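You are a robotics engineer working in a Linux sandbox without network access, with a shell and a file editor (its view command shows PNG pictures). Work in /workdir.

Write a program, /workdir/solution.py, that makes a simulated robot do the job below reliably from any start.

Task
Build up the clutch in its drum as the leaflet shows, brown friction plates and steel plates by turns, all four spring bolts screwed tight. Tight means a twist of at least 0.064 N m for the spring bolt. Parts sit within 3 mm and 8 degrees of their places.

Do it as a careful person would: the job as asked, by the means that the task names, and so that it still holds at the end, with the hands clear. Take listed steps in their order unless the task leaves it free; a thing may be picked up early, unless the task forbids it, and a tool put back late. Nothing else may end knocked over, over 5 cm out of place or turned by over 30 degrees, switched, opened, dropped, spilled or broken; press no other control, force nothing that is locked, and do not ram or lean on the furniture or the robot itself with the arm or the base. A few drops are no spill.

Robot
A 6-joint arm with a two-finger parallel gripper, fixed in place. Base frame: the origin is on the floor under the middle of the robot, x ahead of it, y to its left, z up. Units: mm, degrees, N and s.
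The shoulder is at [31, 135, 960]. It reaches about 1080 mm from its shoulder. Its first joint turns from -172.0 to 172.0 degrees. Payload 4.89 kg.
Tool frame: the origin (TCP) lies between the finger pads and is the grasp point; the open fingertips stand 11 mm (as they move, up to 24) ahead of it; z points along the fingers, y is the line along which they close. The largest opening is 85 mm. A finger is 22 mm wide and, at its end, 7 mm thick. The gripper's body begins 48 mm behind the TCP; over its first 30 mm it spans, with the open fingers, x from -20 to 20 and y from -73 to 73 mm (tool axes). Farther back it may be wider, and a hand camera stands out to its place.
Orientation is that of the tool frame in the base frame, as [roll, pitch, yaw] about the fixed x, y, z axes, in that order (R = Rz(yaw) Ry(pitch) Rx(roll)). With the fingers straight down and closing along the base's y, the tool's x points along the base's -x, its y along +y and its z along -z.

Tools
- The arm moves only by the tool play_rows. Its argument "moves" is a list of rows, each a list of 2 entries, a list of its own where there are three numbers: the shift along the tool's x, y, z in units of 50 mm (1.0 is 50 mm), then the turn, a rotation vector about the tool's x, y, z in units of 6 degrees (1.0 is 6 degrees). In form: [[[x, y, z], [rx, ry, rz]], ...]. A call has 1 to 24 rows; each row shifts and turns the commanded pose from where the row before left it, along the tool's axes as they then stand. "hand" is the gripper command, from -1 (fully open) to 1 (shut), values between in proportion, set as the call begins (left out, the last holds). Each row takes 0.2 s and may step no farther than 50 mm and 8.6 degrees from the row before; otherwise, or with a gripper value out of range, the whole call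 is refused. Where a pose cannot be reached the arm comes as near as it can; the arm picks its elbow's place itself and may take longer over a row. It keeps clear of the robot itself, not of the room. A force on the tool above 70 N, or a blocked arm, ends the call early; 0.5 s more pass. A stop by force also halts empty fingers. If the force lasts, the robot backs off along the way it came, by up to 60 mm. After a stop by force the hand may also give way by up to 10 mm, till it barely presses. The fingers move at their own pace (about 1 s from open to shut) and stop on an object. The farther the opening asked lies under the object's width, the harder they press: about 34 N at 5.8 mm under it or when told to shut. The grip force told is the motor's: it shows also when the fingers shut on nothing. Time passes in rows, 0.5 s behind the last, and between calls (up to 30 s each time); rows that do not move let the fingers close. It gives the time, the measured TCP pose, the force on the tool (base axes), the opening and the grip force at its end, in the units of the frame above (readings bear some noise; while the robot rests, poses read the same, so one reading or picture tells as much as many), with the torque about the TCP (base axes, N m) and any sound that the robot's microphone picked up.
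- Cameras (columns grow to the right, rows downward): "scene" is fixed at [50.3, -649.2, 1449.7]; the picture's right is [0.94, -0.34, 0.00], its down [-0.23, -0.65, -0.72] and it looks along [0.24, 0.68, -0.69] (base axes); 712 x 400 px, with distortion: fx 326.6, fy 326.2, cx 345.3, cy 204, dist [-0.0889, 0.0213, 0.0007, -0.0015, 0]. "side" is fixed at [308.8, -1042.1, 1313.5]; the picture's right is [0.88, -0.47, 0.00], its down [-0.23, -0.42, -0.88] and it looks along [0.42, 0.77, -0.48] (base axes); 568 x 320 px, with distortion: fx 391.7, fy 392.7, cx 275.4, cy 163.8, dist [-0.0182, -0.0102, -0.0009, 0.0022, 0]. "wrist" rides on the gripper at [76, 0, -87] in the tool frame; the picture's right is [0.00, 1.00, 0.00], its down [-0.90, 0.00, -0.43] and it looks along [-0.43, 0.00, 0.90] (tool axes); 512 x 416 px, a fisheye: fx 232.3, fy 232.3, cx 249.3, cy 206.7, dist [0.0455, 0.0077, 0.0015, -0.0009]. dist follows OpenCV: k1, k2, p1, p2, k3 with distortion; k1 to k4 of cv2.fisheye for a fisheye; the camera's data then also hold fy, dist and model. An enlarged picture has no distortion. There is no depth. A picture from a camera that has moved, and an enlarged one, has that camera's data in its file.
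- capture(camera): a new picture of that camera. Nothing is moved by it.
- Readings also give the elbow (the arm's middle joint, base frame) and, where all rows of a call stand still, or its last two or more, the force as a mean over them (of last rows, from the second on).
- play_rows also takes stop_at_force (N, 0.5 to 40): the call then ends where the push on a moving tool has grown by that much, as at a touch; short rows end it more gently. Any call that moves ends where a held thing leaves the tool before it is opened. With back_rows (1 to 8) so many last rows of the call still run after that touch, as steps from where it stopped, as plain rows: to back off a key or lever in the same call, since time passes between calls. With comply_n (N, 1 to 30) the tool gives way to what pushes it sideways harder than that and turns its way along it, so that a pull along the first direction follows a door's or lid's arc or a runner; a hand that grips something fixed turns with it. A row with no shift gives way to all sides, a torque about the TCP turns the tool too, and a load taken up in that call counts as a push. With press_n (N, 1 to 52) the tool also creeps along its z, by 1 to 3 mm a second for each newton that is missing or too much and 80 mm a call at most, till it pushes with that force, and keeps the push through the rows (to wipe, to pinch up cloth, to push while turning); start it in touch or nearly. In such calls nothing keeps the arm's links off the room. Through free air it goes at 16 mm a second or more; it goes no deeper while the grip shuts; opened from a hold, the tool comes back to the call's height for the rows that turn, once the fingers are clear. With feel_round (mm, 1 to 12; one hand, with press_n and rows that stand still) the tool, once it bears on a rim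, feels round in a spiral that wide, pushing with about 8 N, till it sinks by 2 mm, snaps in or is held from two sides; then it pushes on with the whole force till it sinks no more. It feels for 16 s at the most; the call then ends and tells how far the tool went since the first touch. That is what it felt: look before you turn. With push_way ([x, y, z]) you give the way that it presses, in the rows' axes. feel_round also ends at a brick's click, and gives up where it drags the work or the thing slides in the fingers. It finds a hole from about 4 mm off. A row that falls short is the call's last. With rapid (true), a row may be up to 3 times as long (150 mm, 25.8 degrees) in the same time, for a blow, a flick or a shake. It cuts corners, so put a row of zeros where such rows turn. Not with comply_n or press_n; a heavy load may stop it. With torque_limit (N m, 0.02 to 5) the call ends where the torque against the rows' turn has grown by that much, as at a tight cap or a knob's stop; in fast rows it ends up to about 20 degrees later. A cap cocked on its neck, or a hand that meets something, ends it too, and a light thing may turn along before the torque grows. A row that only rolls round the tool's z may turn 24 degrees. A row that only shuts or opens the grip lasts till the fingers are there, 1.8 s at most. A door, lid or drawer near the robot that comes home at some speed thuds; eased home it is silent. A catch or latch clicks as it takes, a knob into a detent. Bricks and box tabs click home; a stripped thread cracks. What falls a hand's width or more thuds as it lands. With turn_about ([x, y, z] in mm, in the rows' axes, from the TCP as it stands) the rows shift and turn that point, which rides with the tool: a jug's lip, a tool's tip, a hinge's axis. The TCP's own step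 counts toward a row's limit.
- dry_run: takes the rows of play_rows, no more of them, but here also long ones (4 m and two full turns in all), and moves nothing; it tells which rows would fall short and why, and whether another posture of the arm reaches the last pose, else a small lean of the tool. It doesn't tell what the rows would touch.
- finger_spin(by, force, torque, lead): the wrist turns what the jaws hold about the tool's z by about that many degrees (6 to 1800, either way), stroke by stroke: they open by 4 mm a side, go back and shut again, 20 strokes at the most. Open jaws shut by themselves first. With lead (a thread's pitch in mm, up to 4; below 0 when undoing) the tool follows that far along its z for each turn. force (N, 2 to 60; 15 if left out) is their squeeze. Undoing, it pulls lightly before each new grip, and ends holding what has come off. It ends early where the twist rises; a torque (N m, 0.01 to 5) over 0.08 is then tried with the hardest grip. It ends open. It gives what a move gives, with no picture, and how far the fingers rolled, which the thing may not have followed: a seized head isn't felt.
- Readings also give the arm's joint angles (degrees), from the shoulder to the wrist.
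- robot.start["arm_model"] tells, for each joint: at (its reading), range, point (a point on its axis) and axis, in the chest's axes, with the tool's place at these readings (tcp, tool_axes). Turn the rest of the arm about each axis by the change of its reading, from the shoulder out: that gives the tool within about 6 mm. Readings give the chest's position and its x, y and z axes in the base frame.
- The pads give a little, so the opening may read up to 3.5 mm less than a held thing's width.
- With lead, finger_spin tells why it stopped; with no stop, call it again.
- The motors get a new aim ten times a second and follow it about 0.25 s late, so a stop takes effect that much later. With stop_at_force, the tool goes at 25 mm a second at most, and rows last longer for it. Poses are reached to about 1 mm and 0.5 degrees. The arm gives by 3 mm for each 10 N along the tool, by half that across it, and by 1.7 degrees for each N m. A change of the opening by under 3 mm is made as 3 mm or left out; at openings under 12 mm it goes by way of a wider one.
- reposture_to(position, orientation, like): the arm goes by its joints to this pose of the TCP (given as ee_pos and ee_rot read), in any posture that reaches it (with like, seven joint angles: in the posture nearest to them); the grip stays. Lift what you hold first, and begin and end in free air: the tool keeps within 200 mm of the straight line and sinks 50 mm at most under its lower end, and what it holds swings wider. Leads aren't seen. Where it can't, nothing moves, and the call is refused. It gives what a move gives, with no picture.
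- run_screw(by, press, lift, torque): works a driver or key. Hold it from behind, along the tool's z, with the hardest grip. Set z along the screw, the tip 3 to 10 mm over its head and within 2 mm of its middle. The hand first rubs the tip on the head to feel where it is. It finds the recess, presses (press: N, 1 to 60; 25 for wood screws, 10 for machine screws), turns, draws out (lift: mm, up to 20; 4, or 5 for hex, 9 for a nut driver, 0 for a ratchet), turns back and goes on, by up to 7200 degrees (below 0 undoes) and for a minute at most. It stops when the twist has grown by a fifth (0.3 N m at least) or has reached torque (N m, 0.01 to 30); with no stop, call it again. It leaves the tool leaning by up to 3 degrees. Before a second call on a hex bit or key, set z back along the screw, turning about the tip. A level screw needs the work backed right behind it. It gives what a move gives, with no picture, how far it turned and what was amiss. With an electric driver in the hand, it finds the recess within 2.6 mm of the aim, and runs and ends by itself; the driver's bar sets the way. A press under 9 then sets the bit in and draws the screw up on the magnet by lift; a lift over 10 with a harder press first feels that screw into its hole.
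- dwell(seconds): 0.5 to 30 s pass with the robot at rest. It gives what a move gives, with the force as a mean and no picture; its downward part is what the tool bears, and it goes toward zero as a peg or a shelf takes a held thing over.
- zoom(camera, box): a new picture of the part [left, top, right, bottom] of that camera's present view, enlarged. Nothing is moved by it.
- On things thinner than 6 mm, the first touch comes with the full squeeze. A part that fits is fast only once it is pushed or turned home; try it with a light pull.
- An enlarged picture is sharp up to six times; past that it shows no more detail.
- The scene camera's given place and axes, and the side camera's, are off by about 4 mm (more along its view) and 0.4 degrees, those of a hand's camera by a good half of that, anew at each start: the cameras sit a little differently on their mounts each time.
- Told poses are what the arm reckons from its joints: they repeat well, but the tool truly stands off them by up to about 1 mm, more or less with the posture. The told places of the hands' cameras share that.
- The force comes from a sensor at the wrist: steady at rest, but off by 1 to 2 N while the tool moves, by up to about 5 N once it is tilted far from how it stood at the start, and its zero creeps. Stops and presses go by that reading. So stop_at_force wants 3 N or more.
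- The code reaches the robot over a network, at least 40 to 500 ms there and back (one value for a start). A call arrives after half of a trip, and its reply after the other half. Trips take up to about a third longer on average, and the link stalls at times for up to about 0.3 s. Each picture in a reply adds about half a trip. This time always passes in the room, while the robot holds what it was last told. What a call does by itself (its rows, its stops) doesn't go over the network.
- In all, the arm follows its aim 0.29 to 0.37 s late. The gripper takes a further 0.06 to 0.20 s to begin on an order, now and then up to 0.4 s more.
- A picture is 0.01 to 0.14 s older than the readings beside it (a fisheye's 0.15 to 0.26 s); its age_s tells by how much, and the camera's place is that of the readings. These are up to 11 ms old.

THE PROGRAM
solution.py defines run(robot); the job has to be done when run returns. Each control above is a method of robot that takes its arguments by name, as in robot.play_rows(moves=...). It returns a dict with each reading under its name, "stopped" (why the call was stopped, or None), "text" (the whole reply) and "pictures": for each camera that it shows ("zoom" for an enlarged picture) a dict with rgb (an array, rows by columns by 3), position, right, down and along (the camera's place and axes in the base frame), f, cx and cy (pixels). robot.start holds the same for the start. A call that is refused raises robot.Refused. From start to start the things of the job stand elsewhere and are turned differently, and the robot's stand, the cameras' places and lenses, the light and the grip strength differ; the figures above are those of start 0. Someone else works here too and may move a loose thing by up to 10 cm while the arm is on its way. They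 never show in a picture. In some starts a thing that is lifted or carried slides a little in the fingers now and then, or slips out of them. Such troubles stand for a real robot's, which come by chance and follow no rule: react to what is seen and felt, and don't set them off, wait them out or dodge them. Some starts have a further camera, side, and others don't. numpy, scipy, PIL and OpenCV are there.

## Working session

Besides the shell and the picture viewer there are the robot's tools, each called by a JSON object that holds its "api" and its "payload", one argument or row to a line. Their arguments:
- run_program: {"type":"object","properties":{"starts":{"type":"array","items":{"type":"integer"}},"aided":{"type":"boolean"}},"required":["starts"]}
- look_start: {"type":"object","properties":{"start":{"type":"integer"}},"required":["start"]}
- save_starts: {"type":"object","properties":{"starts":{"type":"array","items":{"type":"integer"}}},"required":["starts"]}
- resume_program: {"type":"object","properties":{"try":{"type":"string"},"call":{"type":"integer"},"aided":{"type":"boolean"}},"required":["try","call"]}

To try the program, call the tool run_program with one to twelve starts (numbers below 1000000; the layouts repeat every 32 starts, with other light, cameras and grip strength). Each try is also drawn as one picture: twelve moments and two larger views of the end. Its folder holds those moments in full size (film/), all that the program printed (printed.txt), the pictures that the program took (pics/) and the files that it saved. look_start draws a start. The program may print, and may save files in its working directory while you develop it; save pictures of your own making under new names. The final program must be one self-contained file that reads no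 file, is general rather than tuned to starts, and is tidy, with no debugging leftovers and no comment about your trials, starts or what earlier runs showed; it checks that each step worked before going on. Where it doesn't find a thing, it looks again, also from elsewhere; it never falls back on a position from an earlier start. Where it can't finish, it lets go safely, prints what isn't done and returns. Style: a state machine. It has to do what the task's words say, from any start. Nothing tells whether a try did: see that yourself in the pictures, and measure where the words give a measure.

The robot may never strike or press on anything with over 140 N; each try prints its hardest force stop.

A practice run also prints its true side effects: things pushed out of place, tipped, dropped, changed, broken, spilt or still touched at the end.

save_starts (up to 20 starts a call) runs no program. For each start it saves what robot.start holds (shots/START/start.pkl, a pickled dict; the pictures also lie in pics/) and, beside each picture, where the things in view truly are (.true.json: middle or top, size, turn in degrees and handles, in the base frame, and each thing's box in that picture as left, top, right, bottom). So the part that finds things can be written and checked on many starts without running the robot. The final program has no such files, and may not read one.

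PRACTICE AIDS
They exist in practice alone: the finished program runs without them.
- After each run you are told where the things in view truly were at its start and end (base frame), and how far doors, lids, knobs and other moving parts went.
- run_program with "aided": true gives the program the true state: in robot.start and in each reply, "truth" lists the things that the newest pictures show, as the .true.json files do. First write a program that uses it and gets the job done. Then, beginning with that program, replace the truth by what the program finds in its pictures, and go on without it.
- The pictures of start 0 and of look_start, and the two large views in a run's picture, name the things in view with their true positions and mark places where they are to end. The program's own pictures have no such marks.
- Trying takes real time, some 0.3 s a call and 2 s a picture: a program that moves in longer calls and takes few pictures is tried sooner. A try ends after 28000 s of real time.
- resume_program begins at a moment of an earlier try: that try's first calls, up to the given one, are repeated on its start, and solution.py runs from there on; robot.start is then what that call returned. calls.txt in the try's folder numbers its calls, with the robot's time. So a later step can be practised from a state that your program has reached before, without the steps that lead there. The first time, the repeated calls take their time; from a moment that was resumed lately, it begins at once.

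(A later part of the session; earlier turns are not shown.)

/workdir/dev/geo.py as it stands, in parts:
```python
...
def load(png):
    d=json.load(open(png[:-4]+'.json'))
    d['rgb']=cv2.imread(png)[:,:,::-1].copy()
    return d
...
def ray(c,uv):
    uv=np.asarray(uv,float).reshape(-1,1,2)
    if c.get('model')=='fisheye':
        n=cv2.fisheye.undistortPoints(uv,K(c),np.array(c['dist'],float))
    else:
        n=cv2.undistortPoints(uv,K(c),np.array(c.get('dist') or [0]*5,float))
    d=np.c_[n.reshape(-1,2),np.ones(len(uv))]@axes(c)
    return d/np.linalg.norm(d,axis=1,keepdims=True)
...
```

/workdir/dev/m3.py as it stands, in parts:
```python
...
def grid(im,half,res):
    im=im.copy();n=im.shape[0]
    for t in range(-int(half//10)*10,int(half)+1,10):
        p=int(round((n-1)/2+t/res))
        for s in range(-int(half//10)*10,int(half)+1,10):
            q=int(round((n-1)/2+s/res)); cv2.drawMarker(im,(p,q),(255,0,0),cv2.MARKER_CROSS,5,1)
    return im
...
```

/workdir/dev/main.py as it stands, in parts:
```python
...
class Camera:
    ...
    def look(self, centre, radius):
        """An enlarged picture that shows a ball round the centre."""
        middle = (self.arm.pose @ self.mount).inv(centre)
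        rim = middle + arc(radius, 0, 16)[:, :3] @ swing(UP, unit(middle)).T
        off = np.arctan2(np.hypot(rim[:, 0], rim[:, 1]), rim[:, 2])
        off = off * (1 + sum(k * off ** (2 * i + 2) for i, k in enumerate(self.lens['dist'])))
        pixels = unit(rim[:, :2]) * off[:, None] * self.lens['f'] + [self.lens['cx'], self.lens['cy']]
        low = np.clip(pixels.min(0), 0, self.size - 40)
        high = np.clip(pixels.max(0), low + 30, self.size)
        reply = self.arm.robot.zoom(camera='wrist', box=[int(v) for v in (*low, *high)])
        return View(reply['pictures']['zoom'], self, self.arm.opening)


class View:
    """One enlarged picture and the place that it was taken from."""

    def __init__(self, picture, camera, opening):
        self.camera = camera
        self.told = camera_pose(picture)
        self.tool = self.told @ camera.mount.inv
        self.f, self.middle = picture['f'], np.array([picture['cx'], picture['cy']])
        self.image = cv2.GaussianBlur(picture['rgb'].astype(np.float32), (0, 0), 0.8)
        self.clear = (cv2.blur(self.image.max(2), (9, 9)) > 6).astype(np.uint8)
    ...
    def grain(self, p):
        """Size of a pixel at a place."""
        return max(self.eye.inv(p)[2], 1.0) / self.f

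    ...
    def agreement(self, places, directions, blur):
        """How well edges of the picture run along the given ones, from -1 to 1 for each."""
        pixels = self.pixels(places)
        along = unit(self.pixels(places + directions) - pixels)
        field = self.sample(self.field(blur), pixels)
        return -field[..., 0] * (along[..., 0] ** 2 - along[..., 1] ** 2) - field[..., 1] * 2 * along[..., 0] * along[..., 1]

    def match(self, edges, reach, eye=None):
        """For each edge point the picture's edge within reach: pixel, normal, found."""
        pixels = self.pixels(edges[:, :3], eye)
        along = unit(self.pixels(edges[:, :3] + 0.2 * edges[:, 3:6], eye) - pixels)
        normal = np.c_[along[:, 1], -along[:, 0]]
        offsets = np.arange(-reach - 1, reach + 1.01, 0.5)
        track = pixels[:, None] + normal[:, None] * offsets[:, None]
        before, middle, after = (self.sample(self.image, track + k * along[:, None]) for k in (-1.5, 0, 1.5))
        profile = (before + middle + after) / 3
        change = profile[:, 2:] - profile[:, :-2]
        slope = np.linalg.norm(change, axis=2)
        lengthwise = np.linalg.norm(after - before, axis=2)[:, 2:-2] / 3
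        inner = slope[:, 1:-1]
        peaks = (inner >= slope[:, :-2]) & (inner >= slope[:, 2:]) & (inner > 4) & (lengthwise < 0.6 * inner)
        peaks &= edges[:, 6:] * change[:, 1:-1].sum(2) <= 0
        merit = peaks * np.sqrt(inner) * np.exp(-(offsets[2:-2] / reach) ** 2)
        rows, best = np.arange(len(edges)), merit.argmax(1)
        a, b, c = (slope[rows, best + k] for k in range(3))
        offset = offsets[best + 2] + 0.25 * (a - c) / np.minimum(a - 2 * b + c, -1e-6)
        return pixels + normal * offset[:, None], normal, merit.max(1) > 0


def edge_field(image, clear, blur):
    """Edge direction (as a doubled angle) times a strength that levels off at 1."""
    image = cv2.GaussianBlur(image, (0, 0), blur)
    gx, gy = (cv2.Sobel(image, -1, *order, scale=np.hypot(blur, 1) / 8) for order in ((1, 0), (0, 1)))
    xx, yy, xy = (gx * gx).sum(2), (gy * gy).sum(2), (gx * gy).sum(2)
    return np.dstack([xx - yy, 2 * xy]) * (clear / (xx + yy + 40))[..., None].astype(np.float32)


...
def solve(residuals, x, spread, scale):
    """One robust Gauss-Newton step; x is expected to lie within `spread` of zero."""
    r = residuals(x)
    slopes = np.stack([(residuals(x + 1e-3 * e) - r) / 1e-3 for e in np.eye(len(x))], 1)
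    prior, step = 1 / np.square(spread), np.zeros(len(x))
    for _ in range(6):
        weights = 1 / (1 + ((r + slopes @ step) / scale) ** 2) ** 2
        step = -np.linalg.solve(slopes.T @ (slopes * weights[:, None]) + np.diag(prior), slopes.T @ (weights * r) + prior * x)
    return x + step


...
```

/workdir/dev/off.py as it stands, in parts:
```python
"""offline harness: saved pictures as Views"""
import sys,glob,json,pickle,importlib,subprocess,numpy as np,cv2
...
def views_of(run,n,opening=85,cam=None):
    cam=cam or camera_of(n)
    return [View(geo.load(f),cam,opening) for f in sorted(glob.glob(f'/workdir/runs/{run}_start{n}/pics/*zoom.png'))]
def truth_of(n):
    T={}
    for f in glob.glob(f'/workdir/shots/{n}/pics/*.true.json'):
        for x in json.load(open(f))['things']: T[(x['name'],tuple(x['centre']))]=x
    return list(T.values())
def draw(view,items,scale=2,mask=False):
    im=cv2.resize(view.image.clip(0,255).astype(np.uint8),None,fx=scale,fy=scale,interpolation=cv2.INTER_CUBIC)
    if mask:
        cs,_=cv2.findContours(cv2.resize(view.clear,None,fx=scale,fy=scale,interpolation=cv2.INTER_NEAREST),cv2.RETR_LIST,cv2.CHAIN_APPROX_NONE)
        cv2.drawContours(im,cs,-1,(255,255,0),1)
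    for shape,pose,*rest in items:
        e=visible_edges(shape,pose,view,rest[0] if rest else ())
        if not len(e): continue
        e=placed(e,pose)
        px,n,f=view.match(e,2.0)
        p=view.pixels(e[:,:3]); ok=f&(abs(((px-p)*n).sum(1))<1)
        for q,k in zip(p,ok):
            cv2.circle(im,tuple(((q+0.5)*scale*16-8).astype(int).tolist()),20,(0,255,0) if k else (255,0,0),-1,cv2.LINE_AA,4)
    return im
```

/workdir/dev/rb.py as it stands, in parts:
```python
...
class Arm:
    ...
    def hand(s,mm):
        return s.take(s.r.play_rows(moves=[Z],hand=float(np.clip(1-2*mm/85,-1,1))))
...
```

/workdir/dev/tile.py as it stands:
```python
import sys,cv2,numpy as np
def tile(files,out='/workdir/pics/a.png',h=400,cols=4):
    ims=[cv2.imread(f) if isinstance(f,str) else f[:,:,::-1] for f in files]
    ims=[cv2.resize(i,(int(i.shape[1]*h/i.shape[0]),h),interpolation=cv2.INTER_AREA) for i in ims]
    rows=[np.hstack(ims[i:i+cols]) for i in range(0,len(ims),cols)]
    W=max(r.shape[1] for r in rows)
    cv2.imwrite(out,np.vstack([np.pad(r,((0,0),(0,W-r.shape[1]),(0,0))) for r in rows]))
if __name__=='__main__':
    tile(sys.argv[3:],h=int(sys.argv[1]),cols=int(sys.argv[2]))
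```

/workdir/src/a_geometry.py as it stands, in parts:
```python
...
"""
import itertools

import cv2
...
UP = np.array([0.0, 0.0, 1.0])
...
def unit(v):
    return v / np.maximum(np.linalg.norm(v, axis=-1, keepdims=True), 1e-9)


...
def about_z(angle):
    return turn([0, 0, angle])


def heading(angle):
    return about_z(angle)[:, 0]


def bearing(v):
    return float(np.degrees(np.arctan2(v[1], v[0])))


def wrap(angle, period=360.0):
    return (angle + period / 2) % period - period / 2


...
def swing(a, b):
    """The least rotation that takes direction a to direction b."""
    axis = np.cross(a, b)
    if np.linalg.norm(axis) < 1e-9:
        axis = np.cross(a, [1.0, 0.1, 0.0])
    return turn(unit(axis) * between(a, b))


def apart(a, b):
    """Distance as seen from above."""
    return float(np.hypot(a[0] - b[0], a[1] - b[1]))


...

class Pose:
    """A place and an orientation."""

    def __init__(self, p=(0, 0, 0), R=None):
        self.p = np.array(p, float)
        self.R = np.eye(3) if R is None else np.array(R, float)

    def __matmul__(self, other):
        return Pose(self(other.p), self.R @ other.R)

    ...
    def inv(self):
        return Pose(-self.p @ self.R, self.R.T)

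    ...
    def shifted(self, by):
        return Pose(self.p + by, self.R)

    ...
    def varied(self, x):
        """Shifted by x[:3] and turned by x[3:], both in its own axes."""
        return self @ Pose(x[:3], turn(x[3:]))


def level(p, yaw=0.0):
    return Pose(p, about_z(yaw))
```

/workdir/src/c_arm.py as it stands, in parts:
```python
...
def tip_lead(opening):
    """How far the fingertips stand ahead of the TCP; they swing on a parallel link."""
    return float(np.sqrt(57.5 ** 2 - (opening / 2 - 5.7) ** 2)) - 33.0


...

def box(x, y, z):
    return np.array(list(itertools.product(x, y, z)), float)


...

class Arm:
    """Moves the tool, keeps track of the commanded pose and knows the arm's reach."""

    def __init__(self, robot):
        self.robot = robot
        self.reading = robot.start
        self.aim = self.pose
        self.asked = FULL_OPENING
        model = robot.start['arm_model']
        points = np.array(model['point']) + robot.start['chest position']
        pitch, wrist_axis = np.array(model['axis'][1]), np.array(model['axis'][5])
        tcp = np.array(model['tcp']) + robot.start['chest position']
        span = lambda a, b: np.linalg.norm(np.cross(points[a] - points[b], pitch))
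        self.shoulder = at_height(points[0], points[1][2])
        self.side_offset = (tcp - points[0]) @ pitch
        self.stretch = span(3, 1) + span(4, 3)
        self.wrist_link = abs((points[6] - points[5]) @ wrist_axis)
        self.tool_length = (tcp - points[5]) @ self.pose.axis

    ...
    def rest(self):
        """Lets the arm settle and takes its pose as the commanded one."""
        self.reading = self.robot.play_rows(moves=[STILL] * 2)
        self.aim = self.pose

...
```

View /workdir/pics/a.png

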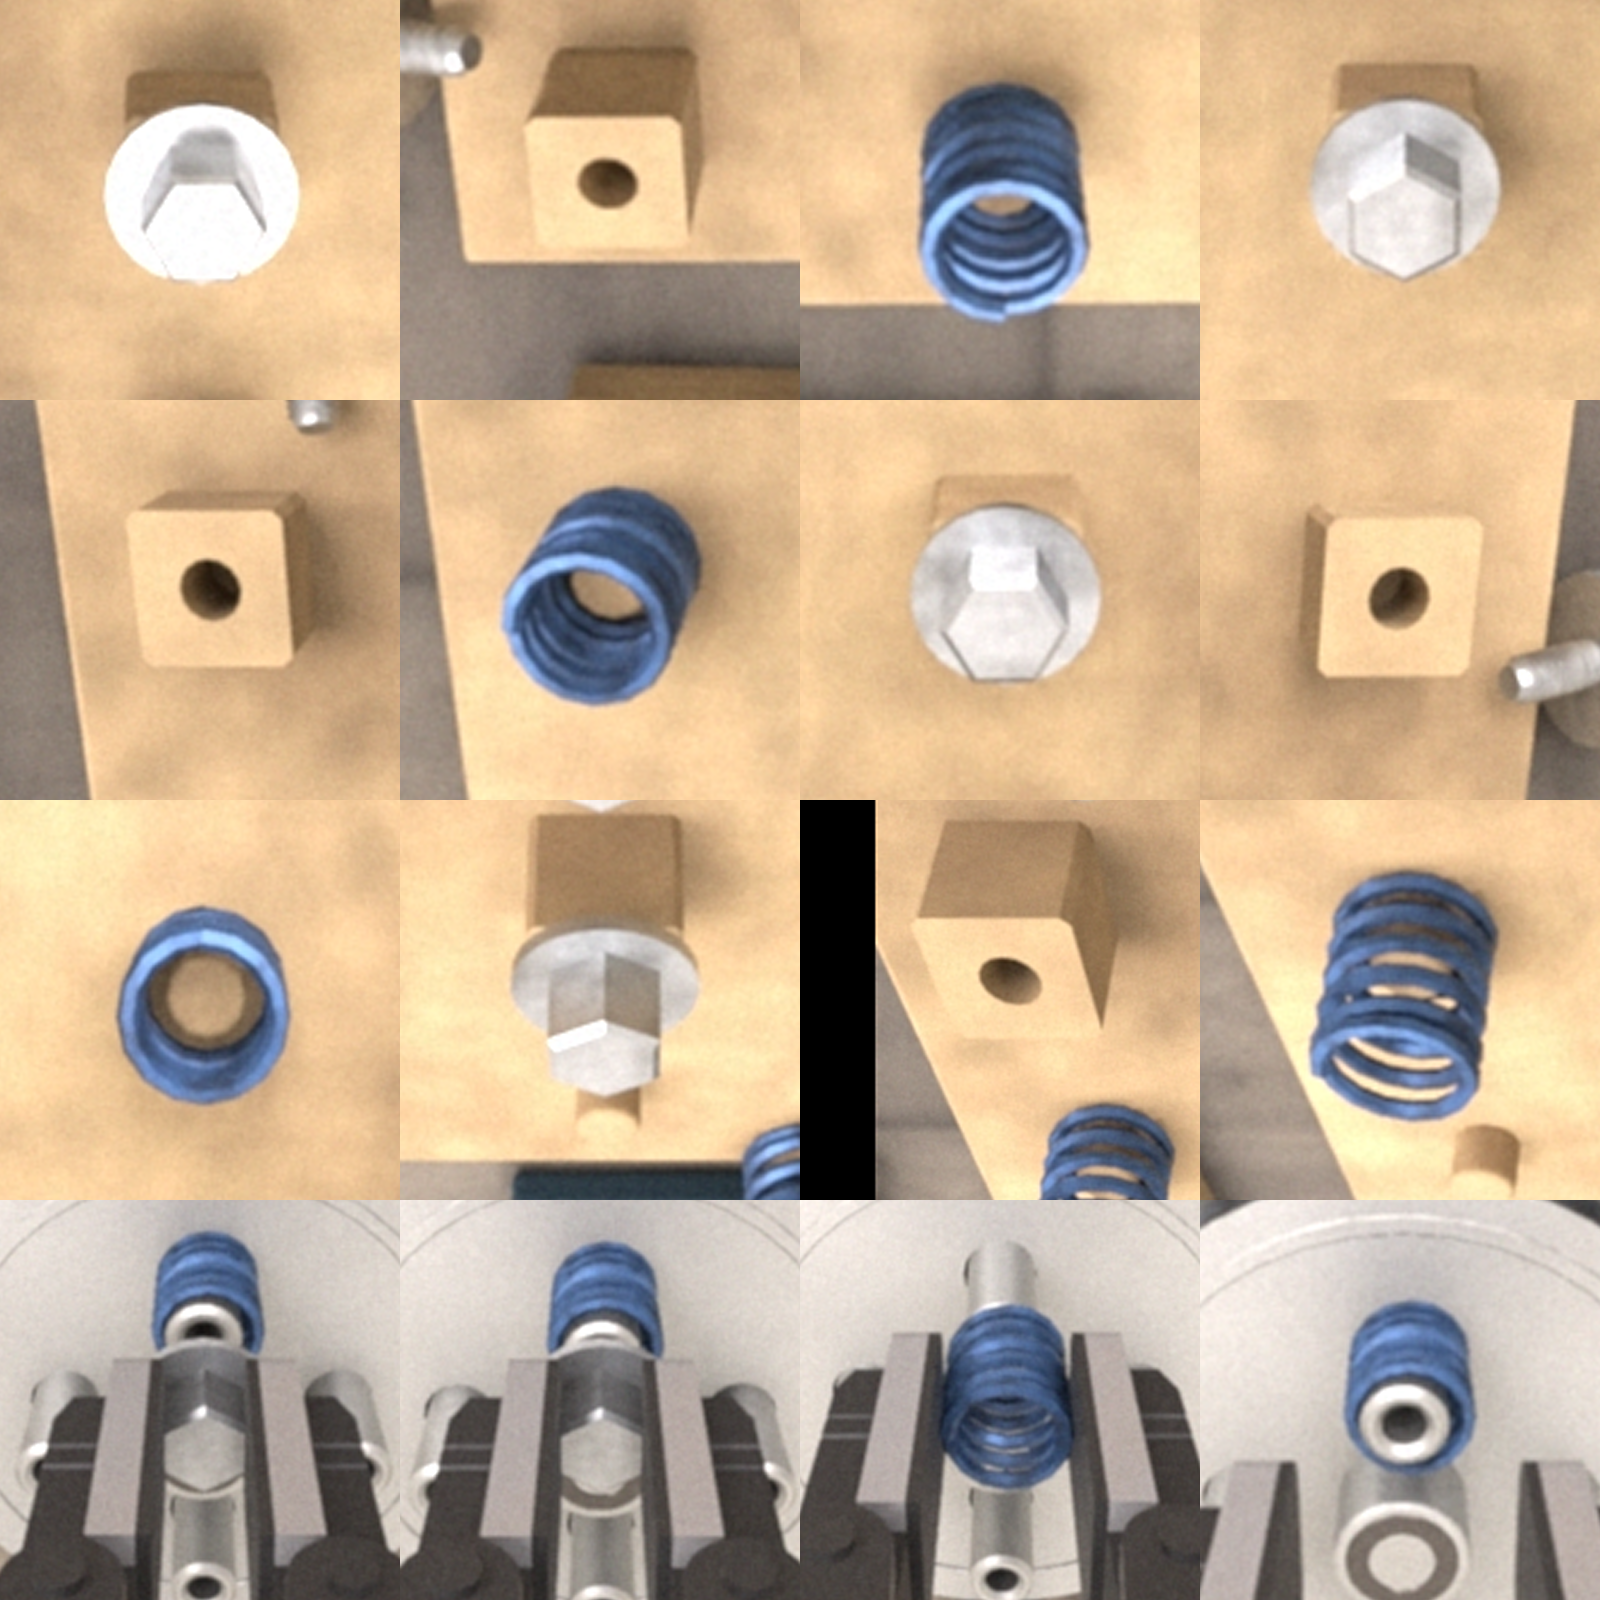

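```bash
cd /workdir; cat > src/b_shapes.py <<'E'

# ------------------------------------------------------- shapes of the parts
# An edge point is a row: place (3), direction (3), shade.  Shade 1 says that
# the face on the left of the direction is the darker one, 0 says nothing.

def arc(r, z, count, start=0.0, end=360.0, centre=(0, 0), shade=0):
    a = np.radians(start + (end - start) * (np.arange(count) + 0.5) / count)
    c, s, one = np.cos(a), np.sin(a), np.ones(count)
    return np.c_[centre[0] + r * c, centre[1] + r * s, z * one, -s, c, 0 * one, shade * one]


def line(a, b, count, shade=0):
    a, b = np.array(a, float), np.array(b, float)
    t = (np.arange(count)[:, None] + 1.0) / (count + 1)
    return np.c_[a + (b - a) * t, np.tile([*unit(b - a), shade], (count, 1))]


def chain(corners, count, closed=False):
    corners = list(corners) + ([corners[0]] if closed else [])
    return np.vstack([line(a, b, count) for a, b in zip(corners, corners[1:])])


def placed(edges, pose):
    return np.c_[pose(edges[:, :3]), edges[:, 3:6] @ pose.R.T, edges[:, 6]]


def around(count, edges, first=0.0):
    edges = np.vstack(edges)
    return np.vstack([placed(edges, level((0, 0, 0), first + 360 * i / count)) for i in range(count)])


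def quad(r1, w1, r2, w2, z):
    return np.array([[r1, -w1, z], [r2, -w2, z], [r2, w2, z], [r1, w1, z]], float)


def square(half, z):
    return quad(-half, half, half, half, z)


def box(x, y, z):
    return np.array(list(itertools.product(x, y, z)), float)


def cylinder(r, z0, z1, centre=(0, 0), sides=20):
    return np.vstack([arc(r, z, sides, centre=centre)[:, :3] for z in (z0, z1)])


def copies(count, corners, first=0.0):
    return [np.vstack(corners) @ about_z(first + 360 * i / count).T for i in range(count)]


def ring(inner, outer, z0, z1):
    sector = [arc(inner / np.cos(np.radians(15)), z, 2, -15, 45)[:, :3] for z in (z0, z1)]
    return copies(12, sector + [arc(outer, z, 3, -7.5, 37.5)[:, :3] for z in (z0, z1)])


class Shape:
    """A thing's edges, the convex lumps that make it up, and its round shafts.

    The origin is the middle of its underside.  `period` is the turn after
    which it looks the same, `outline` a flat piece of it that is easy to spot,
    and `tilts` are the angles at which it comes to rest.
    """

    def __init__(self, name, edges, lumps, period=360.0, outline=None, shafts=(), tilts=(0,)):
        self.name, self.period, self.outline, self.shafts, self.tilts = name, period, outline, shafts, tilts
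        self.edges = np.vstack(edges) if edges else np.zeros((0, 7))
        self.lumps = list(lumps)
        self.planes = [np.unique(ConvexHull(lump).equations.round(5), axis=0) for lump in self.lumps]
        self.corners = np.vstack(self.lumps)
        self.height = self.corners[:, 2].max()
        self.middle = UP * self.height / 2
        self.radius = np.linalg.norm(self.corners - self.middle, axis=1).max()

    @functools.cached_property
    def skin(self):
        """Points all over the surface, about 2 mm apart."""
        points = []
        for lump in self.lumps:
            for a, b, c in lump[ConvexHull(lump).simplices]:
                u, v = (np.linspace(0, 1, int(np.linalg.norm(p - a) / 2) + 2) for p in (b, c))
                u, v = (w.ravel() for w in np.meshgrid(u, v))
                points.append((a + np.outer(u, b - a) + np.outer(v, c - a))[u + v <= 1.001])
        points = np.vstack(points)
        return points[np.unique((points / 1.5).round(), axis=0, return_index=True)[1]]

    def hides(self, points, eye):
        """Which points (own axes) this thing hides from the eye."""
        hidden = np.zeros(len(points), bool)
        sight = unit(eye - points)
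        if not (np.linalg.norm(np.cross(points - self.middle, sight), axis=1) < self.radius).any():
            return hidden
        for planes in self.planes:
            rate = sight @ planes[:, :3].T
            reach = -(points @ planes[:, :3].T + planes[:, 3] + 0.2) / np.where(abs(rate) < 1e-9, 1e-9, rate)
            enter = np.where(rate < 0, reach, 0).max(1)
            hidden |= enter < np.where(rate >= 0, reach, np.inf).min(1)
        return hidden

    def gap(self, points):
        """About how near the points (own axes) come to this thing; below 0 they are inside."""
        least = 6.0
        for lump, planes in zip(self.lumps, self.planes):
            near = points[((points > lump.min(0) - least) & (points < lump.max(0) + least)).all(1)]
            if len(near):
                least = min(least, (near @ planes[:, :3].T + planes[:, 3]).max(1).min())
        return least

    def seen_from(self, eye):
        """The edge points, shaft outlines included, that show from the eye (own axes)."""
        edges = [self.edges]
        for r, z0, z1, centre, count in self.shafts:
            edges += shaft_sides(r, z0, z1, centre, count, eye)[0]
        edges = np.vstack(edges)
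        return edges[~self.hides(edges[:, :3], eye)]


def shaft_sides(r, z0, z1, centre, count, eye):
    """The two lines that bound a shaft, the eye's bearing, and their angle from it."""
    to_eye = eye[:2] - np.array(centre)
    spread = np.degrees(np.arccos(min(1.0, r / max(np.hypot(*to_eye), 1e-6))))
    feet = [r * heading(bearing(to_eye) + side * spread) + [*centre, 0] for side in (-1, 1)]
    sides = [line(feet[0] + UP * z0, feet[0] + UP * z1, count), line(feet[1] + UP * z1, feet[1] + UP * z0, count)]
    return sides, bearing(to_eye), spread


class Coil(Shape):
    """A spring, known by the outline of its colour alone."""

    def seen_from(self, eye):
        r, ends = SPRING_RADIUS - 0.1, (0.5, self.height - 0.5)
        sides, facing, spread = shaft_sides(r, *ends, (0, 0), 7, eye)
        rims = []
        for z, outward in zip(ends, (-1, 1)):
            rim = arc(r, z, 28)
            front = abs(wrap(np.degrees(np.arctan2(rim[:, 1], rim[:, 0])) - facing)) < spread
            rims.append(rim[front != ((eye[2] - z) * outward > 0)])
        edges = np.vstack(rims + (sides if spread > 25 else []))
        edges[:, 6] = -np.sign((np.cross(edges[:, :3] - self.middle, edges[:, 3:6]) * (eye - edges[:, :3])).sum(1))
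        return edges


BOARD_TOP, RAIL_TOP = 9.0, 17.0
DRUM_FLOOR, DRUM_TOP, SHAFT_TOP = 40.0, 73.1, 62.0
HUB_FLANGE, HUB_WALL_TOP, POST_TOP = 4.0, 22.9, 51.0
POST_CIRCLE, POST_RADIUS, KNOB_RADIUS, KNOB_TOP = 26.0, 5.9, 10.4, 21.0
POSTS = [POST_CIRCLE * heading(45 + 90 * i) for i in range(4)]
SPRING_RADIUS, SPRING_LENGTH = 9.5, 22.0
SHANK, FLANGE_TOP, BOLT_LENGTH, FLANGE_RADIUS, HEAD_WIDTH = 12.0, 14.5, 24.0, 10.5, 12.0


def drum_shape():
    top = quad(59.2, 6.0, 64.2, 7.55, DRUM_TOP)
    neck, foot = (quad(57.25, 8.56, 63.45, 10.3, z) for z in (DRUM_TOP - 3, DRUM_FLOOR))
    finger = [chain(top[[2, 3, 0, 1]], 2), line(neck[3], neck[0], 2), line(foot[3], foot[0], 2)]
    finger += [line(a, b, 2) for a, b in zip(neck, foot)]
    finger += [line((64.2, 7.55 * s, DRUM_TOP), (64.8, 0, DRUM_TOP), 1) for s in (-1, 1)]
    shaft = [square(3.6, SHAFT_TOP), square(6, SHAFT_TOP - 3.6), square(6, DRUM_FLOOR)]
    edges = [around(12, finger, 15), chain(shaft[0], 2, True), chain(shaft[1], 3, True)]
    lumps = copies(12, [top, neck, foot], 15) + [np.vstack(shaft), cylinder(63.5, 32, DRUM_FLOOR, sides=36)]
    lumps += [cylinder(77, 8, 32, sides=36), box((-81, 81), (-81, 81), (0, 8))]
    lumps += copies(4, [cylinder(5.5, 8, 12, (70, 70), 6)])
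    return Shape('drum', edges, lumps, 90, around(12, [line(top[1], top[2], 5), line(neck[3], neck[0], 5)], 15))


def hub_shape():
    top = quad(39.4, 3.7, 42.1, 3.7, HUB_WALL_TOP)
    neck, foot = (quad(38.9, 6.2, 42.9, 7.4, z) for z in (HUB_WALL_TOP - 3, HUB_FLANGE))
    spline = [chain(top, 1), line(neck[1], foot[1], 1), line(neck[2], foot[2], 1), arc(39.4, HUB_WALL_TOP, 1, 10, 20)]
    edges = [arc(55, HUB_FLANGE, 48), arc(34.7, HUB_WALL_TOP, 36), arc(12.5, 16, 12), around(12, spline, 15),
             chain(square(6.25, 16), 3, True)]
    edges += [arc(3.1, POST_TOP - 1.1, 8, centre=post) for post in POSTS]
    lumps = copies(12, [top, neck, foot], 15) + ring(34.7, 39.4, HUB_FLANGE, HUB_WALL_TOP)
    lumps += [cylinder(POST_RADIUS, HUB_FLANGE, POST_TOP - 1.3, post, 10) for post in POSTS]
    lumps += [cylinder(55, 0, HUB_FLANGE, sides=36)]
    shafts = [(POST_RADIUS, 28, POST_TOP, post[:2], 4) for post in POSTS]
    return Shape('hub', edges, lumps, 90, arc(55, HUB_FLANGE, 120), shafts)


def friction_shape(z=3.5):
    pad = [arc(54.3, z, 2, 1.5, 13.5, shade=1), arc(45.3, z, 2, 1.5, 13.5, shade=-1)]
    groove = [line((45.3, 0.65 * s, z), (54.3, 0.65 * s, z), 1, s) for s in (-1, 1)]
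    tab = chain(quad(56, 5.9, 63.6, 5.9, z - 1), 2)
    lumps = ring(45, 55, 0, z) + copies(12, [box((55, 63.6), (-5.9, 5.9), (1, z - 1))])
    outline = np.vstack([arc(54.3, z, 60), arc(45.3, z, 60)])
    return Shape('friction plate', [around(24, pad + groove), around(12, [tab])], lumps, 30, outline)


def steel_shape(z=2.0):
    tooth = quad(40.4, 3.5, 44.3, 3.5, z)
    sector = [arc(55, z, 5, 0, 30), arc(44.45, z, 3, 7, 23), line(tooth[0], tooth[3], 3),
              line(tooth[0], tooth[1], 2), line(tooth[3], tooth[2], 2)]
    lumps = ring(44.45, 55, 0, z) + copies(12, [box((40.4, 45), (-3.5, 3.5), (0, z))])
    return Shape('steel plate', [around(12, sector)], lumps, 30, arc(55, z, 120))


def pressure_shape(z=4.0):
    edges = [arc(55, z, 60), arc(8.5, KNOB_TOP, 16, shade=1), arc(4.95, KNOB_TOP, 12, shade=-1)]
    edges += [arc(6.5, z, 16, centre=post) for post in POSTS]
    lumps = [cylinder(KNOB_RADIUS, z, KNOB_TOP), cylinder(55, 0, z, sides=36)]
    return Shape('pressure plate', edges, lumps, 90, arc(55, z, 120), [(KNOB_RADIUS, z, KNOB_TOP, (0, 0), 4)])


def washer_shape(z=2.0):
    edges = [arc(18.9, z, 40), arc(9, z, 24)]
    return Shape('washer', edges, ring(9, 19, 0, z), 1, np.vstack(edges))


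def bolt_shape():
    top, neck, foot = (arc(width / 3 ** 0.5, z, 6)[:, :3]
                       for width, z in ((10.8, BOLT_LENGTH), (HEAD_WIDTH, BOLT_LENGTH - 0.7), (HEAD_WIDTH, FLANGE_TOP)))
    edges = [arc(FLANGE_RADIUS, FLANGE_TOP, 32), chain((top + neck) / 2, 3, True), chain(foot, 2, True), arc(2.7, 0.2, 8)]
    edges += [line(a, b, 2) for a, b in zip(neck, foot)]
    lumps = [cylinder(3, 0, SHANK, sides=10), cylinder(FLANGE_RADIUS, SHANK, FLANGE_TOP), np.vstack([top, neck, foot])]
    return Shape('bolt', edges, lumps, 60, shafts=[(3, 0, SHANK, (0, 0), 6)], tilts=(0, 58, 114))


def kit_shape():
    """The small board, with the washer's bar, four bolt holders and four spring pegs."""
    outline = chain(square(66, BOARD_TOP), 30, True)
    edges, lumps = [outline[::2]], [box((-66, 66), (-66, 66), (0, BOARD_TOP)), box((-49, -41), (24, 66), (BOARD_TOP, RAIL_TOP))]
    for x, y in ((-45, 0), (-45, -45), (0, 45), (0, 0)):
        edges += [chain(square(8.5, 25) + [x, y, 0], 3, True), arc(3.25, 25, 8, centre=(x, y))]
        lumps.append(box((x - 8.5, x + 8.5), (y - 8.5, y + 8.5), (BOARD_TOP, 25)))
    for centre in ((0, -45), (45, 45), (45, 0), (45, -45)):
        edges.append(arc(4.25, 16, 8, centre=centre))
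        lumps.append(cylinder(4.25, BOARD_TOP, 16, centre, 8))
    return Shape('kit board', edges, lumps, 360, outline)


def rack_shape():
    """A large board on whose rails the plates lie."""
    outline = chain(square(149, BOARD_TOP), 50, True)
    edges, lumps = [outline[::2]], [box((-149, 149), (-149, 149), (0, BOARD_TOP))]
    for x in (-108, -52, 52, 108):
        edges += [line((x + side, -145, RAIL_TOP), (x + side, 145, RAIL_TOP), 16) for side in (-3.5, 3.5)]
        lumps.append(box((x - 3.5, x + 3.5), (-145, 145), (BOARD_TOP, RAIL_TOP)))
    return Shape('rack', edges, lumps, 180, outline)


DRUM, KIT, RACK = drum_shape(), kit_shape(), rack_shape()
WASHER, HUB, BOLT = washer_shape(), hub_shape(), bolt_shape()
FRICTION, STEEL, PRESSURE = friction_shape(), steel_shape(), pressure_shape()
SPRING = Coil('spring', [], [cylinder(SPRING_RADIUS, 0, SPRING_LENGTH)], 1, tilts=(0, 30, 60, 90))
ORDER = [WASHER, HUB] + [FRICTION, STEEL] * 3 + [FRICTION, PRESSURE] + [SPRING] * 4 + [BOLT] * 4
E
python3 - <<'E'
import re
p='/workdir/src/a_geometry.py'; s=open(p).read()
s=s.replace("import itertools\n","import functools\nimport itertools\n")
s=s.replace('''class Pose:
''','''def grid(half, step):
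    """Level shifts that fill a square."""
    steps = np.arange(-int(half / step), int(half / step) + 1) * step
    return np.stack([*np.meshgrid(steps, steps), np.zeros((len(steps),) * 2)], -1)


class Pose:
''')
open(p,'w').write(s)
p='/workdir/src/c_arm.py'; s=open(p).read()
a=s.index("def box(x, y, z)"); b=s.index("class Arm")
s=s[:a]+'''@functools.lru_cache(None)
def hand_shape(opening):
    """The gripper, in the tool's axes."""
    y, tip = opening / 2, tip_lead(opening)
    pad = np.vstack([box((-11, 11), (y, y + 7), (tip,)), box((-11, 11), (y, y + 10), (tip - 38,))])
    link = np.vstack([box((-14, 14), (y + 4, y + 10), (tip - 20,)), box((-20, 20), (y + 1, y + 14), (tip - 38,)),
                      box((-20, 20), (y, y + 31), (tip - 47,)), box((-20, 20), (5, min(73, y + 48)), (-85,))])
    body = [box((-20, 20), (-42, 42), (-60, -80)), box((-38, 38), (-42, 42), (-78, -260))]
    return Shape('hand', [], [pad, pad * [1, -1, 1], link, link * [1, -1, 1]] + body)


CAMERA_HOUSING = Shape('camera', [], [box((35, 104), (-26, 26), (-76, -130))])


'''+s[b:]
open(p,'w').write(s)
E
cat > src/d_vision.py <<'E'

# ------------------------------------------------------------------- seeing

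def camera_pose(picture):
    axes = Rotation.from_matrix(np.array([picture['right'], picture['down'], picture['along']]).T)
    return Pose(picture['position'], axes.as_matrix())


class Camera:
    """The wrist camera.  `error` is its true pose relative to the told one, `grey` its colour cast."""

    def __init__(self, arm):
        self.arm = arm
        picture = arm.robot.start['pictures']['wrist']
        self.lens = {key: picture[key] for key in ('f', 'cx', 'cy', 'dist')}
        self.size = np.array(picture['rgb'].shape[1::-1])
        self.mount = arm.pose.inv @ camera_pose(picture)
        self.error = Pose()
        self.grey = np.ones(3, np.float32)

    def look(self, centre, radius):
        """An enlarged picture that shows a ball round the centre."""
        middle = (self.arm.pose @ self.mount).inv(centre)
        rim = middle + arc(radius, 0, 16)[:, :3] @ swing(UP, unit(middle)).T
        off = np.arctan2(np.hypot(rim[:, 0], rim[:, 1]), rim[:, 2])
        off = off * (1 + sum(k * off ** (2 * i + 2) for i, k in enumerate(self.lens['dist'])))
        pixels = unit(rim[:, :2]) * off[:, None] * self.lens['f'] + [self.lens['cx'], self.lens['cy']]
        low = np.clip(pixels.min(0), 0, self.size - 40)
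        high = np.clip(pixels.max(0), low + 30, self.size)
        reply = self.arm.robot.zoom(camera='wrist', box=[int(v) for v in (*low, *high)])
        return View(reply['pictures']['zoom'], self, self.arm.opening, centre)


class View:
    """One enlarged picture and the place that it was taken from."""

    def __init__(self, picture, camera, opening, centre):
        self.camera, self.centre = camera, np.array(centre, float)
        self.told = camera_pose(picture)
        self.tool = self.told @ camera.mount.inv
        self.hand = hand_shape(round(opening))
        self.f, self.middle = picture['f'], np.array([picture['cx'], picture['cy']])
        self.image = cv2.GaussianBlur(picture['rgb'].astype(np.float32), (0, 0), 0.8)
        self.frame = (cv2.blur(self.image.max(2), (9, 9)) > 6).astype(np.uint8)
        self.frame[:6] = self.frame[-6:] = self.frame[:, :6] = self.frame[:, -6:] = 0
        self.clear = self.without([(self.hand, self.tool)], self.frame, 3)
        self.fields = {}

    @property
    def eye(self):
        return self.told @ self.camera.error

    def pixels(self, points, eye=None):
        q = (eye or self.eye).inv(points)
        return self.f * q[..., :2] / np.maximum(q[..., 2:], 8.0) + self.middle

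    def on_plane(self, p, z):
        """Where the line of sight through a point meets a level plane."""
        sight = p - self.eye.p
        return p + sight * (z - p[2]) / min(sight[2], -1.0)

    def grain(self, p):
        """Size of a pixel at a place."""
        return max(self.eye.inv(p)[2], 8.0) / self.f

    def without(self, things, mask, margin):
        """The mask with the pixels taken out that these things cover."""
        mask = mask.copy()
        for shape, pose in things:
            for lump in shape.lumps:
                outline = cv2.convexHull(self.pixels(pose(lump)).round().astype(np.int32))
                cv2.fillConvexPoly(mask, outline, 0)
        return cv2.erode(mask, np.ones((2 * margin + 1,) * 2, np.uint8))

    @staticmethod
    def sample(image, pixels, smooth=True):
        pixels = np.asarray(pixels, np.float32)
        flat = pixels.reshape(-1, pixels.shape[-2], 2)
        values = cv2.remap(image, flat, None, cv2.INTER_LINEAR if smooth else cv2.INTER_NEAREST)
        return values.reshape(pixels.shape[:-1] + image.shape[2:])

    def shows(self, points):
        """Which points are in the picture and not behind the hand."""
        points = np.atleast_2d(points)
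        pixels = self.pixels(points)
        shown = self.sample(self.clear, pixels, False) > 0
        close = ~shown & (self.sample(self.frame, pixels, False) > 0) & (self.tool.inv(points)[:, 2] < 45)
        if close.any():
            shown[close] = ~self.hand.hides(self.tool.inv(points[close]), self.tool.inv(self.eye.p))
        return shown

    def laid_on(self, places, image, mask):
        """An image and its mask as they fall on a grid of places."""
        pixels = self.pixels(places)
        blur = 0.45 * apart(places[0, 0], places[0, 1]) / self.grain(self.centre)
        image = cv2.GaussianBlur(image, (0, 0), blur) if blur > 0.6 else image
        return self.sample(image, pixels), self.sample(mask, pixels, False)

    @functools.cached_property
    def blue(self):
        """Bright where the springs' colour is, with the gaps between their coils filled."""
        image = cv2.GaussianBlur(self.image, (0, 0), 0.6) / self.camera.grey
        share = (image[..., 2] - image[..., 1]) / (image[..., 2] + 12)
        size = 2 * int(1.6 / self.grain(self.centre)) + 3
        blue = np.clip((share - 0.19) / 0.1, 0, 1) * 200
        blue = cv2.morphologyEx(blue, cv2.MORPH_CLOSE, cv2.getStructuringElement(cv2.MORPH_ELLIPSE, (size, size)))
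        return cv2.GaussianBlur(blue, (0, 0), 1.0)

    def image_for(self, shape):
        return self.blue if shape is SPRING else self.image

    def agreement(self, shape, places, directions, blur):
        """How well edges of the picture run along the given ones, from -1 to 1 for each."""
        key = (shape is SPRING, round(max(1.0, blur / self.grain(self.centre))))
        if key not in self.fields:
            self.fields[key] = edge_field(self.image_for(shape), self.frame, key[1])
        pixels = self.pixels(places)
        along = unit(self.pixels(places[:1] + directions) - pixels[:1])
        field = self.sample(self.fields[key], pixels)
        return -field[..., 0] * (along[..., 0] ** 2 - along[..., 1] ** 2) - field[..., 1] * 2 * along[..., 0] * along[..., 1]

    def match(self, shape, edges, reach, eye=None):
        """For each edge point the picture's edge within reach: pixel, normal, found."""
        pixels = self.pixels(edges[:, :3], eye)
        along = unit(self.pixels(edges[:, :3] + 0.2 * edges[:, 3:6], eye) - pixels)
        normal = np.c_[along[:, 1], -along[:, 0]]
        offsets = np.arange(-reach - 1, reach + 1.01, 0.5)
        track = pixels[:, None] + normal[:, None] * offsets[:, None]
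        before, middle, after = (np.atleast_3d(self.sample(self.image_for(shape), track + k * along[:, None]))
                                 for k in (-1.5, 0, 1.5))
        profile = (before + middle + after) / 3
        change = profile[:, 2:] - profile[:, :-2]
        slope = np.linalg.norm(change, axis=2)
        lengthwise = np.linalg.norm(after - before, axis=2)[:, 2:-2] / 3
        inner = slope[:, 1:-1]
        peaks = (inner >= slope[:, :-2]) & (inner >= slope[:, 2:]) & (inner > 4) & (lengthwise < 0.6 * inner)
        peaks &= edges[:, 6:] * change[:, 1:-1].sum(2) <= 0
        merit = peaks * np.sqrt(inner) * np.exp(-(offsets[2:-2] / reach) ** 2)
        rows, best = np.arange(len(edges)), merit.argmax(1)
        a, b, c = (slope[rows, best + k] for k in range(3))
        offset = offsets[best + 2] + 0.25 * (a - c) / np.minimum(a - 2 * b + c, -1e-6)
        return pixels + normal * offset[:, None], normal, merit.max(1) > 0


def edge_field(image, mask, blur):
    """Edge direction (as a doubled angle) times a strength that levels off at 1."""
    image = cv2.GaussianBlur(image, (0, 0), blur)
    gx, gy = (np.atleast_3d(cv2.Sobel(image, -1, *order, scale=np.hypot(blur, 1) / 8)) for order in ((1, 0), (0, 1)))
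    xx, yy, xy = (gx * gx).sum(2), (gy * gy).sum(2), (gx * gy).sum(2)
    half = 40 if image.ndim == 3 else 2000
    return np.dstack([xx - yy, 2 * xy]) * (mask / (xx + yy + half))[..., None].astype(np.float32)


def visible_edges(shape, pose, view, others=()):
    """A thing's edge points (own axes) that neither the hand nor the other things hide."""
    edges = shape.seen_from(pose.inv(view.eye.p))
    points = pose(edges[:, :3])
    shown = view.shows(points)
    for other, place in others:
        shown &= ~other.hides(place.inv(points), place.inv(view.eye.p))
    return edges[shown]


def solve(residuals, x, spread, scale):
    """One robust Gauss-Newton step; x is expected to lie within `spread` of zero."""
    r = residuals(x)
    slopes = np.stack([(residuals(x + 1e-3 * e) - r) / 1e-3 for e in np.eye(len(x))], 1)
    prior, step = 1 / np.square(spread), np.zeros(len(x))
    for _ in range(6):
        weights = 1 / (1 + ((r + slopes @ step) / scale) ** 2) ** 2
        step = -np.linalg.solve(slopes.T @ (slopes * weights[:, None]) + np.diag(prior), slopes.T @ (weights * r) + prior * x)
    return x + step


def adjust(shape, edges, views, model, spread, slack):
    """Finds the numbers with which `model` lays the edges on the pictures.

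    The model turns them into the thing's pose and the camera's error.  Returns
    the numbers and the share of the edge points that were found.
    """
    x = np.zeros(len(spread))
    seen = [(view, e, view.grain(model(x)[0](shape.middle))) for view, e in zip(views, edges) if len(e)]
    fine = 0.5 if shape is SPRING else 0.25
    for length in [*np.geomspace(max(slack, 0.5), 0.5, 3 + int(slack > 1.5) + 2 * int(slack > 3)), 0.5]:
        pose, error = model(x)
        reaches = [max(2.0, max(length, 2 * fine) / grain) for _, _, grain in seen]
        matches = [view.match(shape, placed(e, pose), reach, view.told @ error) for (view, e, _), reach in zip(seen, reaches)]

        def residuals(x):
            pose, error = model(x)
            return np.concatenate([((view.pixels(pose(e[:, :3]), view.told @ error) - pixels) * normal).sum(1)[found] / max(1, fine / grain)
                                   for (view, e, grain), (pixels, normal, found) in zip(seen, matches)])
        x = solve(residuals, x, spread, max(0.7, np.mean(reaches) / 3))
    return x, float((abs(residuals(x)) < 1.0).sum() / sum(len(e) for e in edges))


def fit(shape, guess, views, spread, slack=2.0, others=()):
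    """Fits a thing's pose; returns it with the share of its visible edges that were found."""
    edges = [visible_edges(shape, guess, view, others) for view in views]
    if sum(len(e) for e in edges) < max(12, 0.1 * len(shape.edges)):
        return guess, 0.0
    middle = Pose(shape.middle)

    def model(x):
        return (guess @ middle).varied(x) @ middle.inv, views[0].camera.error
    x, share = adjust(shape, edges, views, model, spread, slack)
    return model(x)[0], share


def search(shape, turns, places, views, blur, others=()):
    """For each orientation the place of the thing's middle that suits the pictures best; the best pose first."""
    centre, found = places.mean(0), []
    for R in turns:
        pose = Pose(centre - R @ shape.middle, R)
        scores, count = np.zeros(len(places)), 10
        for view in views:
            edges = placed(visible_edges(shape, pose, view, others), pose)
            if len(edges):
                scores += view.agreement(shape, edges[:, :3] + (places - centre)[:, None], edges[:, 3:6], blur).sum(1)
                count += len(edges)
        found.append((scores.max() / count, pose.shifted(places[scores.argmax()] - centre)))
    return sorted(found, key=lambda item: -item[0])


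def sightings(outline, views, centre, half, yaws, count):
    """Where a flat outline shows best on the level of the centre: (score, pose of the outline's axes)."""
    radius = np.linalg.norm(outline[:, :2], axis=1).max()
    grain = float(np.clip(radius / 28, 1.2, 3.0))
    places = centre + grid(half + radius, grain)
    field, cover = 0, 0
    for view in views:
        image, clear = view.laid_on(places, view.image, view.clear)
        clear = cv2.erode(clear, np.ones((5, 5), np.uint8))
        field, cover = field + edge_field(image, clear, 1.0), cover + clear
    field = field / np.maximum(cover, 1)[..., None].astype(np.float32)
    size, scores = int(radius / grain) + 2, []
    for yaw in yaws:
        edges = placed(outline, level((0, 0, 0), yaw))
        columns, rows = (edges[:, :2] / grain + size).round().astype(int).T
        double = 2 * np.arctan2(edges[:, 4], edges[:, 3])
        kernel = np.zeros((2 * size + 1, 2 * size + 1, 2), np.float32)
        np.add.at(kernel, (rows, columns), -np.c_[np.cos(double), np.sin(double)] / len(edges))
        scores.append(sum(cv2.filter2D(field[..., i], -1, kernel[..., i], borderType=cv2.BORDER_CONSTANT) for i in (0, 1)))
    score, turned, found = np.max(scores, 0), np.argmax(scores, 0), []
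    while len(found) < count and score.max() > 0.15:
        row, column = np.unravel_index(score.argmax(), score.shape)
        found.append((float(score.max()), level(places[row, column], yaws[turned[row, column]])))
        cv2.circle(score, (int(column), int(row)), int(0.3 * radius / grain), 0, -1)
    return found
E
python3 - <<'E'
p='/workdir/dev/off.py'; s=open(p).read()
s=s.replace("""    return [View(geo.load(f),cam,opening) for f in""","""    return [view_of(geo.load(f),cam,opening) for f in""")
s=s.replace("def truth_of","""def view_of(p,cam,opening=85,z=755):
    d=geo.ray(p,[256,256])[0]; o=np.array(p['position']); c=o+d*(z-o[2])/min(d[2],-.2)
    return View(p,cam,opening,c)
def truth_of""")
s=s.replace("view.match(e,2.0)","view.match(shape,e,2.0)")
open(p,'w').write(s)
E
cat > /tmp/t1.py <<'E'
import sys,time; sys.path.insert(0,'/workdir/dev')
from off import *
ims=[]
for n in (1,2,3,4,5,9):
    V=views_of('010',n)[:5]
    t=time.time(); res=[]
    for i,v in enumerate(V):
        best=[]
        for z in range(690,800,15):
            c=v.on_plane(v.centre,z+DRUM_TOP)
            best+=sightings(DRUM.outline,[v],c,220,range(0,30,5),1)
        best.sort(key=lambda b:-b[0])
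        if best: res.append((round(best[0][0],2),i,best[0][1]))
    print(n,round(time.time()-t,1),[(s,i,p.p.round().tolist()) for s,i,p in res])
E
python3 /tmp/t1.py
```

```text
1 1.3 [(0.52, 0, [815.0, 237.0, 778.0]), (0.5, 1, [828.0, 233.0, 763.0]), (0.68, 2, [786.0, -211.0, 808.0]), (0.57, 3, [684.0, -496.0, 763.0]), (0.41, 4, [118.0, -753.0, 793.0])]
2 1.3 [(0.42, 0, [671.0, 195.0, 763.0]), (0.65, 1, [813.0, -62.0, 823.0]), (0.66, 2, [811.0, -71.0, 823.0]), (0.51, 3, [690.0, -477.0, 763.0]), (0.41, 4, [182.0, -804.0, 808.0])]
3 1.2 [(0.48, 0, [721.0, 362.0, 778.0]), (0.67, 1, [823.0, -47.0, 823.0]), (0.75, 2, [821.0, -86.0, 823.0]), (0.56, 3, [715.0, -488.0, 763.0]), (0.43, 4, [145.0, -841.0, 778.0])]
4 1.4 [(0.39, 0, [563.0, 254.0, 778.0]), (0.51, 1, [869.0, 9.0, 778.0]), (0.68, 2, [692.0, -351.0, 793.0]), (0.74, 3, [683.0, -381.0, 793.0]), (0.59, 4, [407.0, -679.0, 763.0])]
5 1.4 [(0.49, 0, [755.0, 254.0, 763.0]), (0.61, 1, [876.0, -135.0, 808.0]), (0.62, 2, [875.0, -171.0, 808.0]), (0.6, 3, [720.0, -501.0, 808.0]), (0.41, 4, [150.0, -739.0, 793.0])]
9 1.4 [(0.54, 0, [586.0, 207.0, 763.0]), (0.7, 1, [744.0, 131.0, 808.0]), (0.62, 2, [639.0, -161.0, 763.0]), (0.42, 3, [540.0, -395.0, 823.0]), (0.4, 4, [170.0, -747.0, 808.0])]
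```

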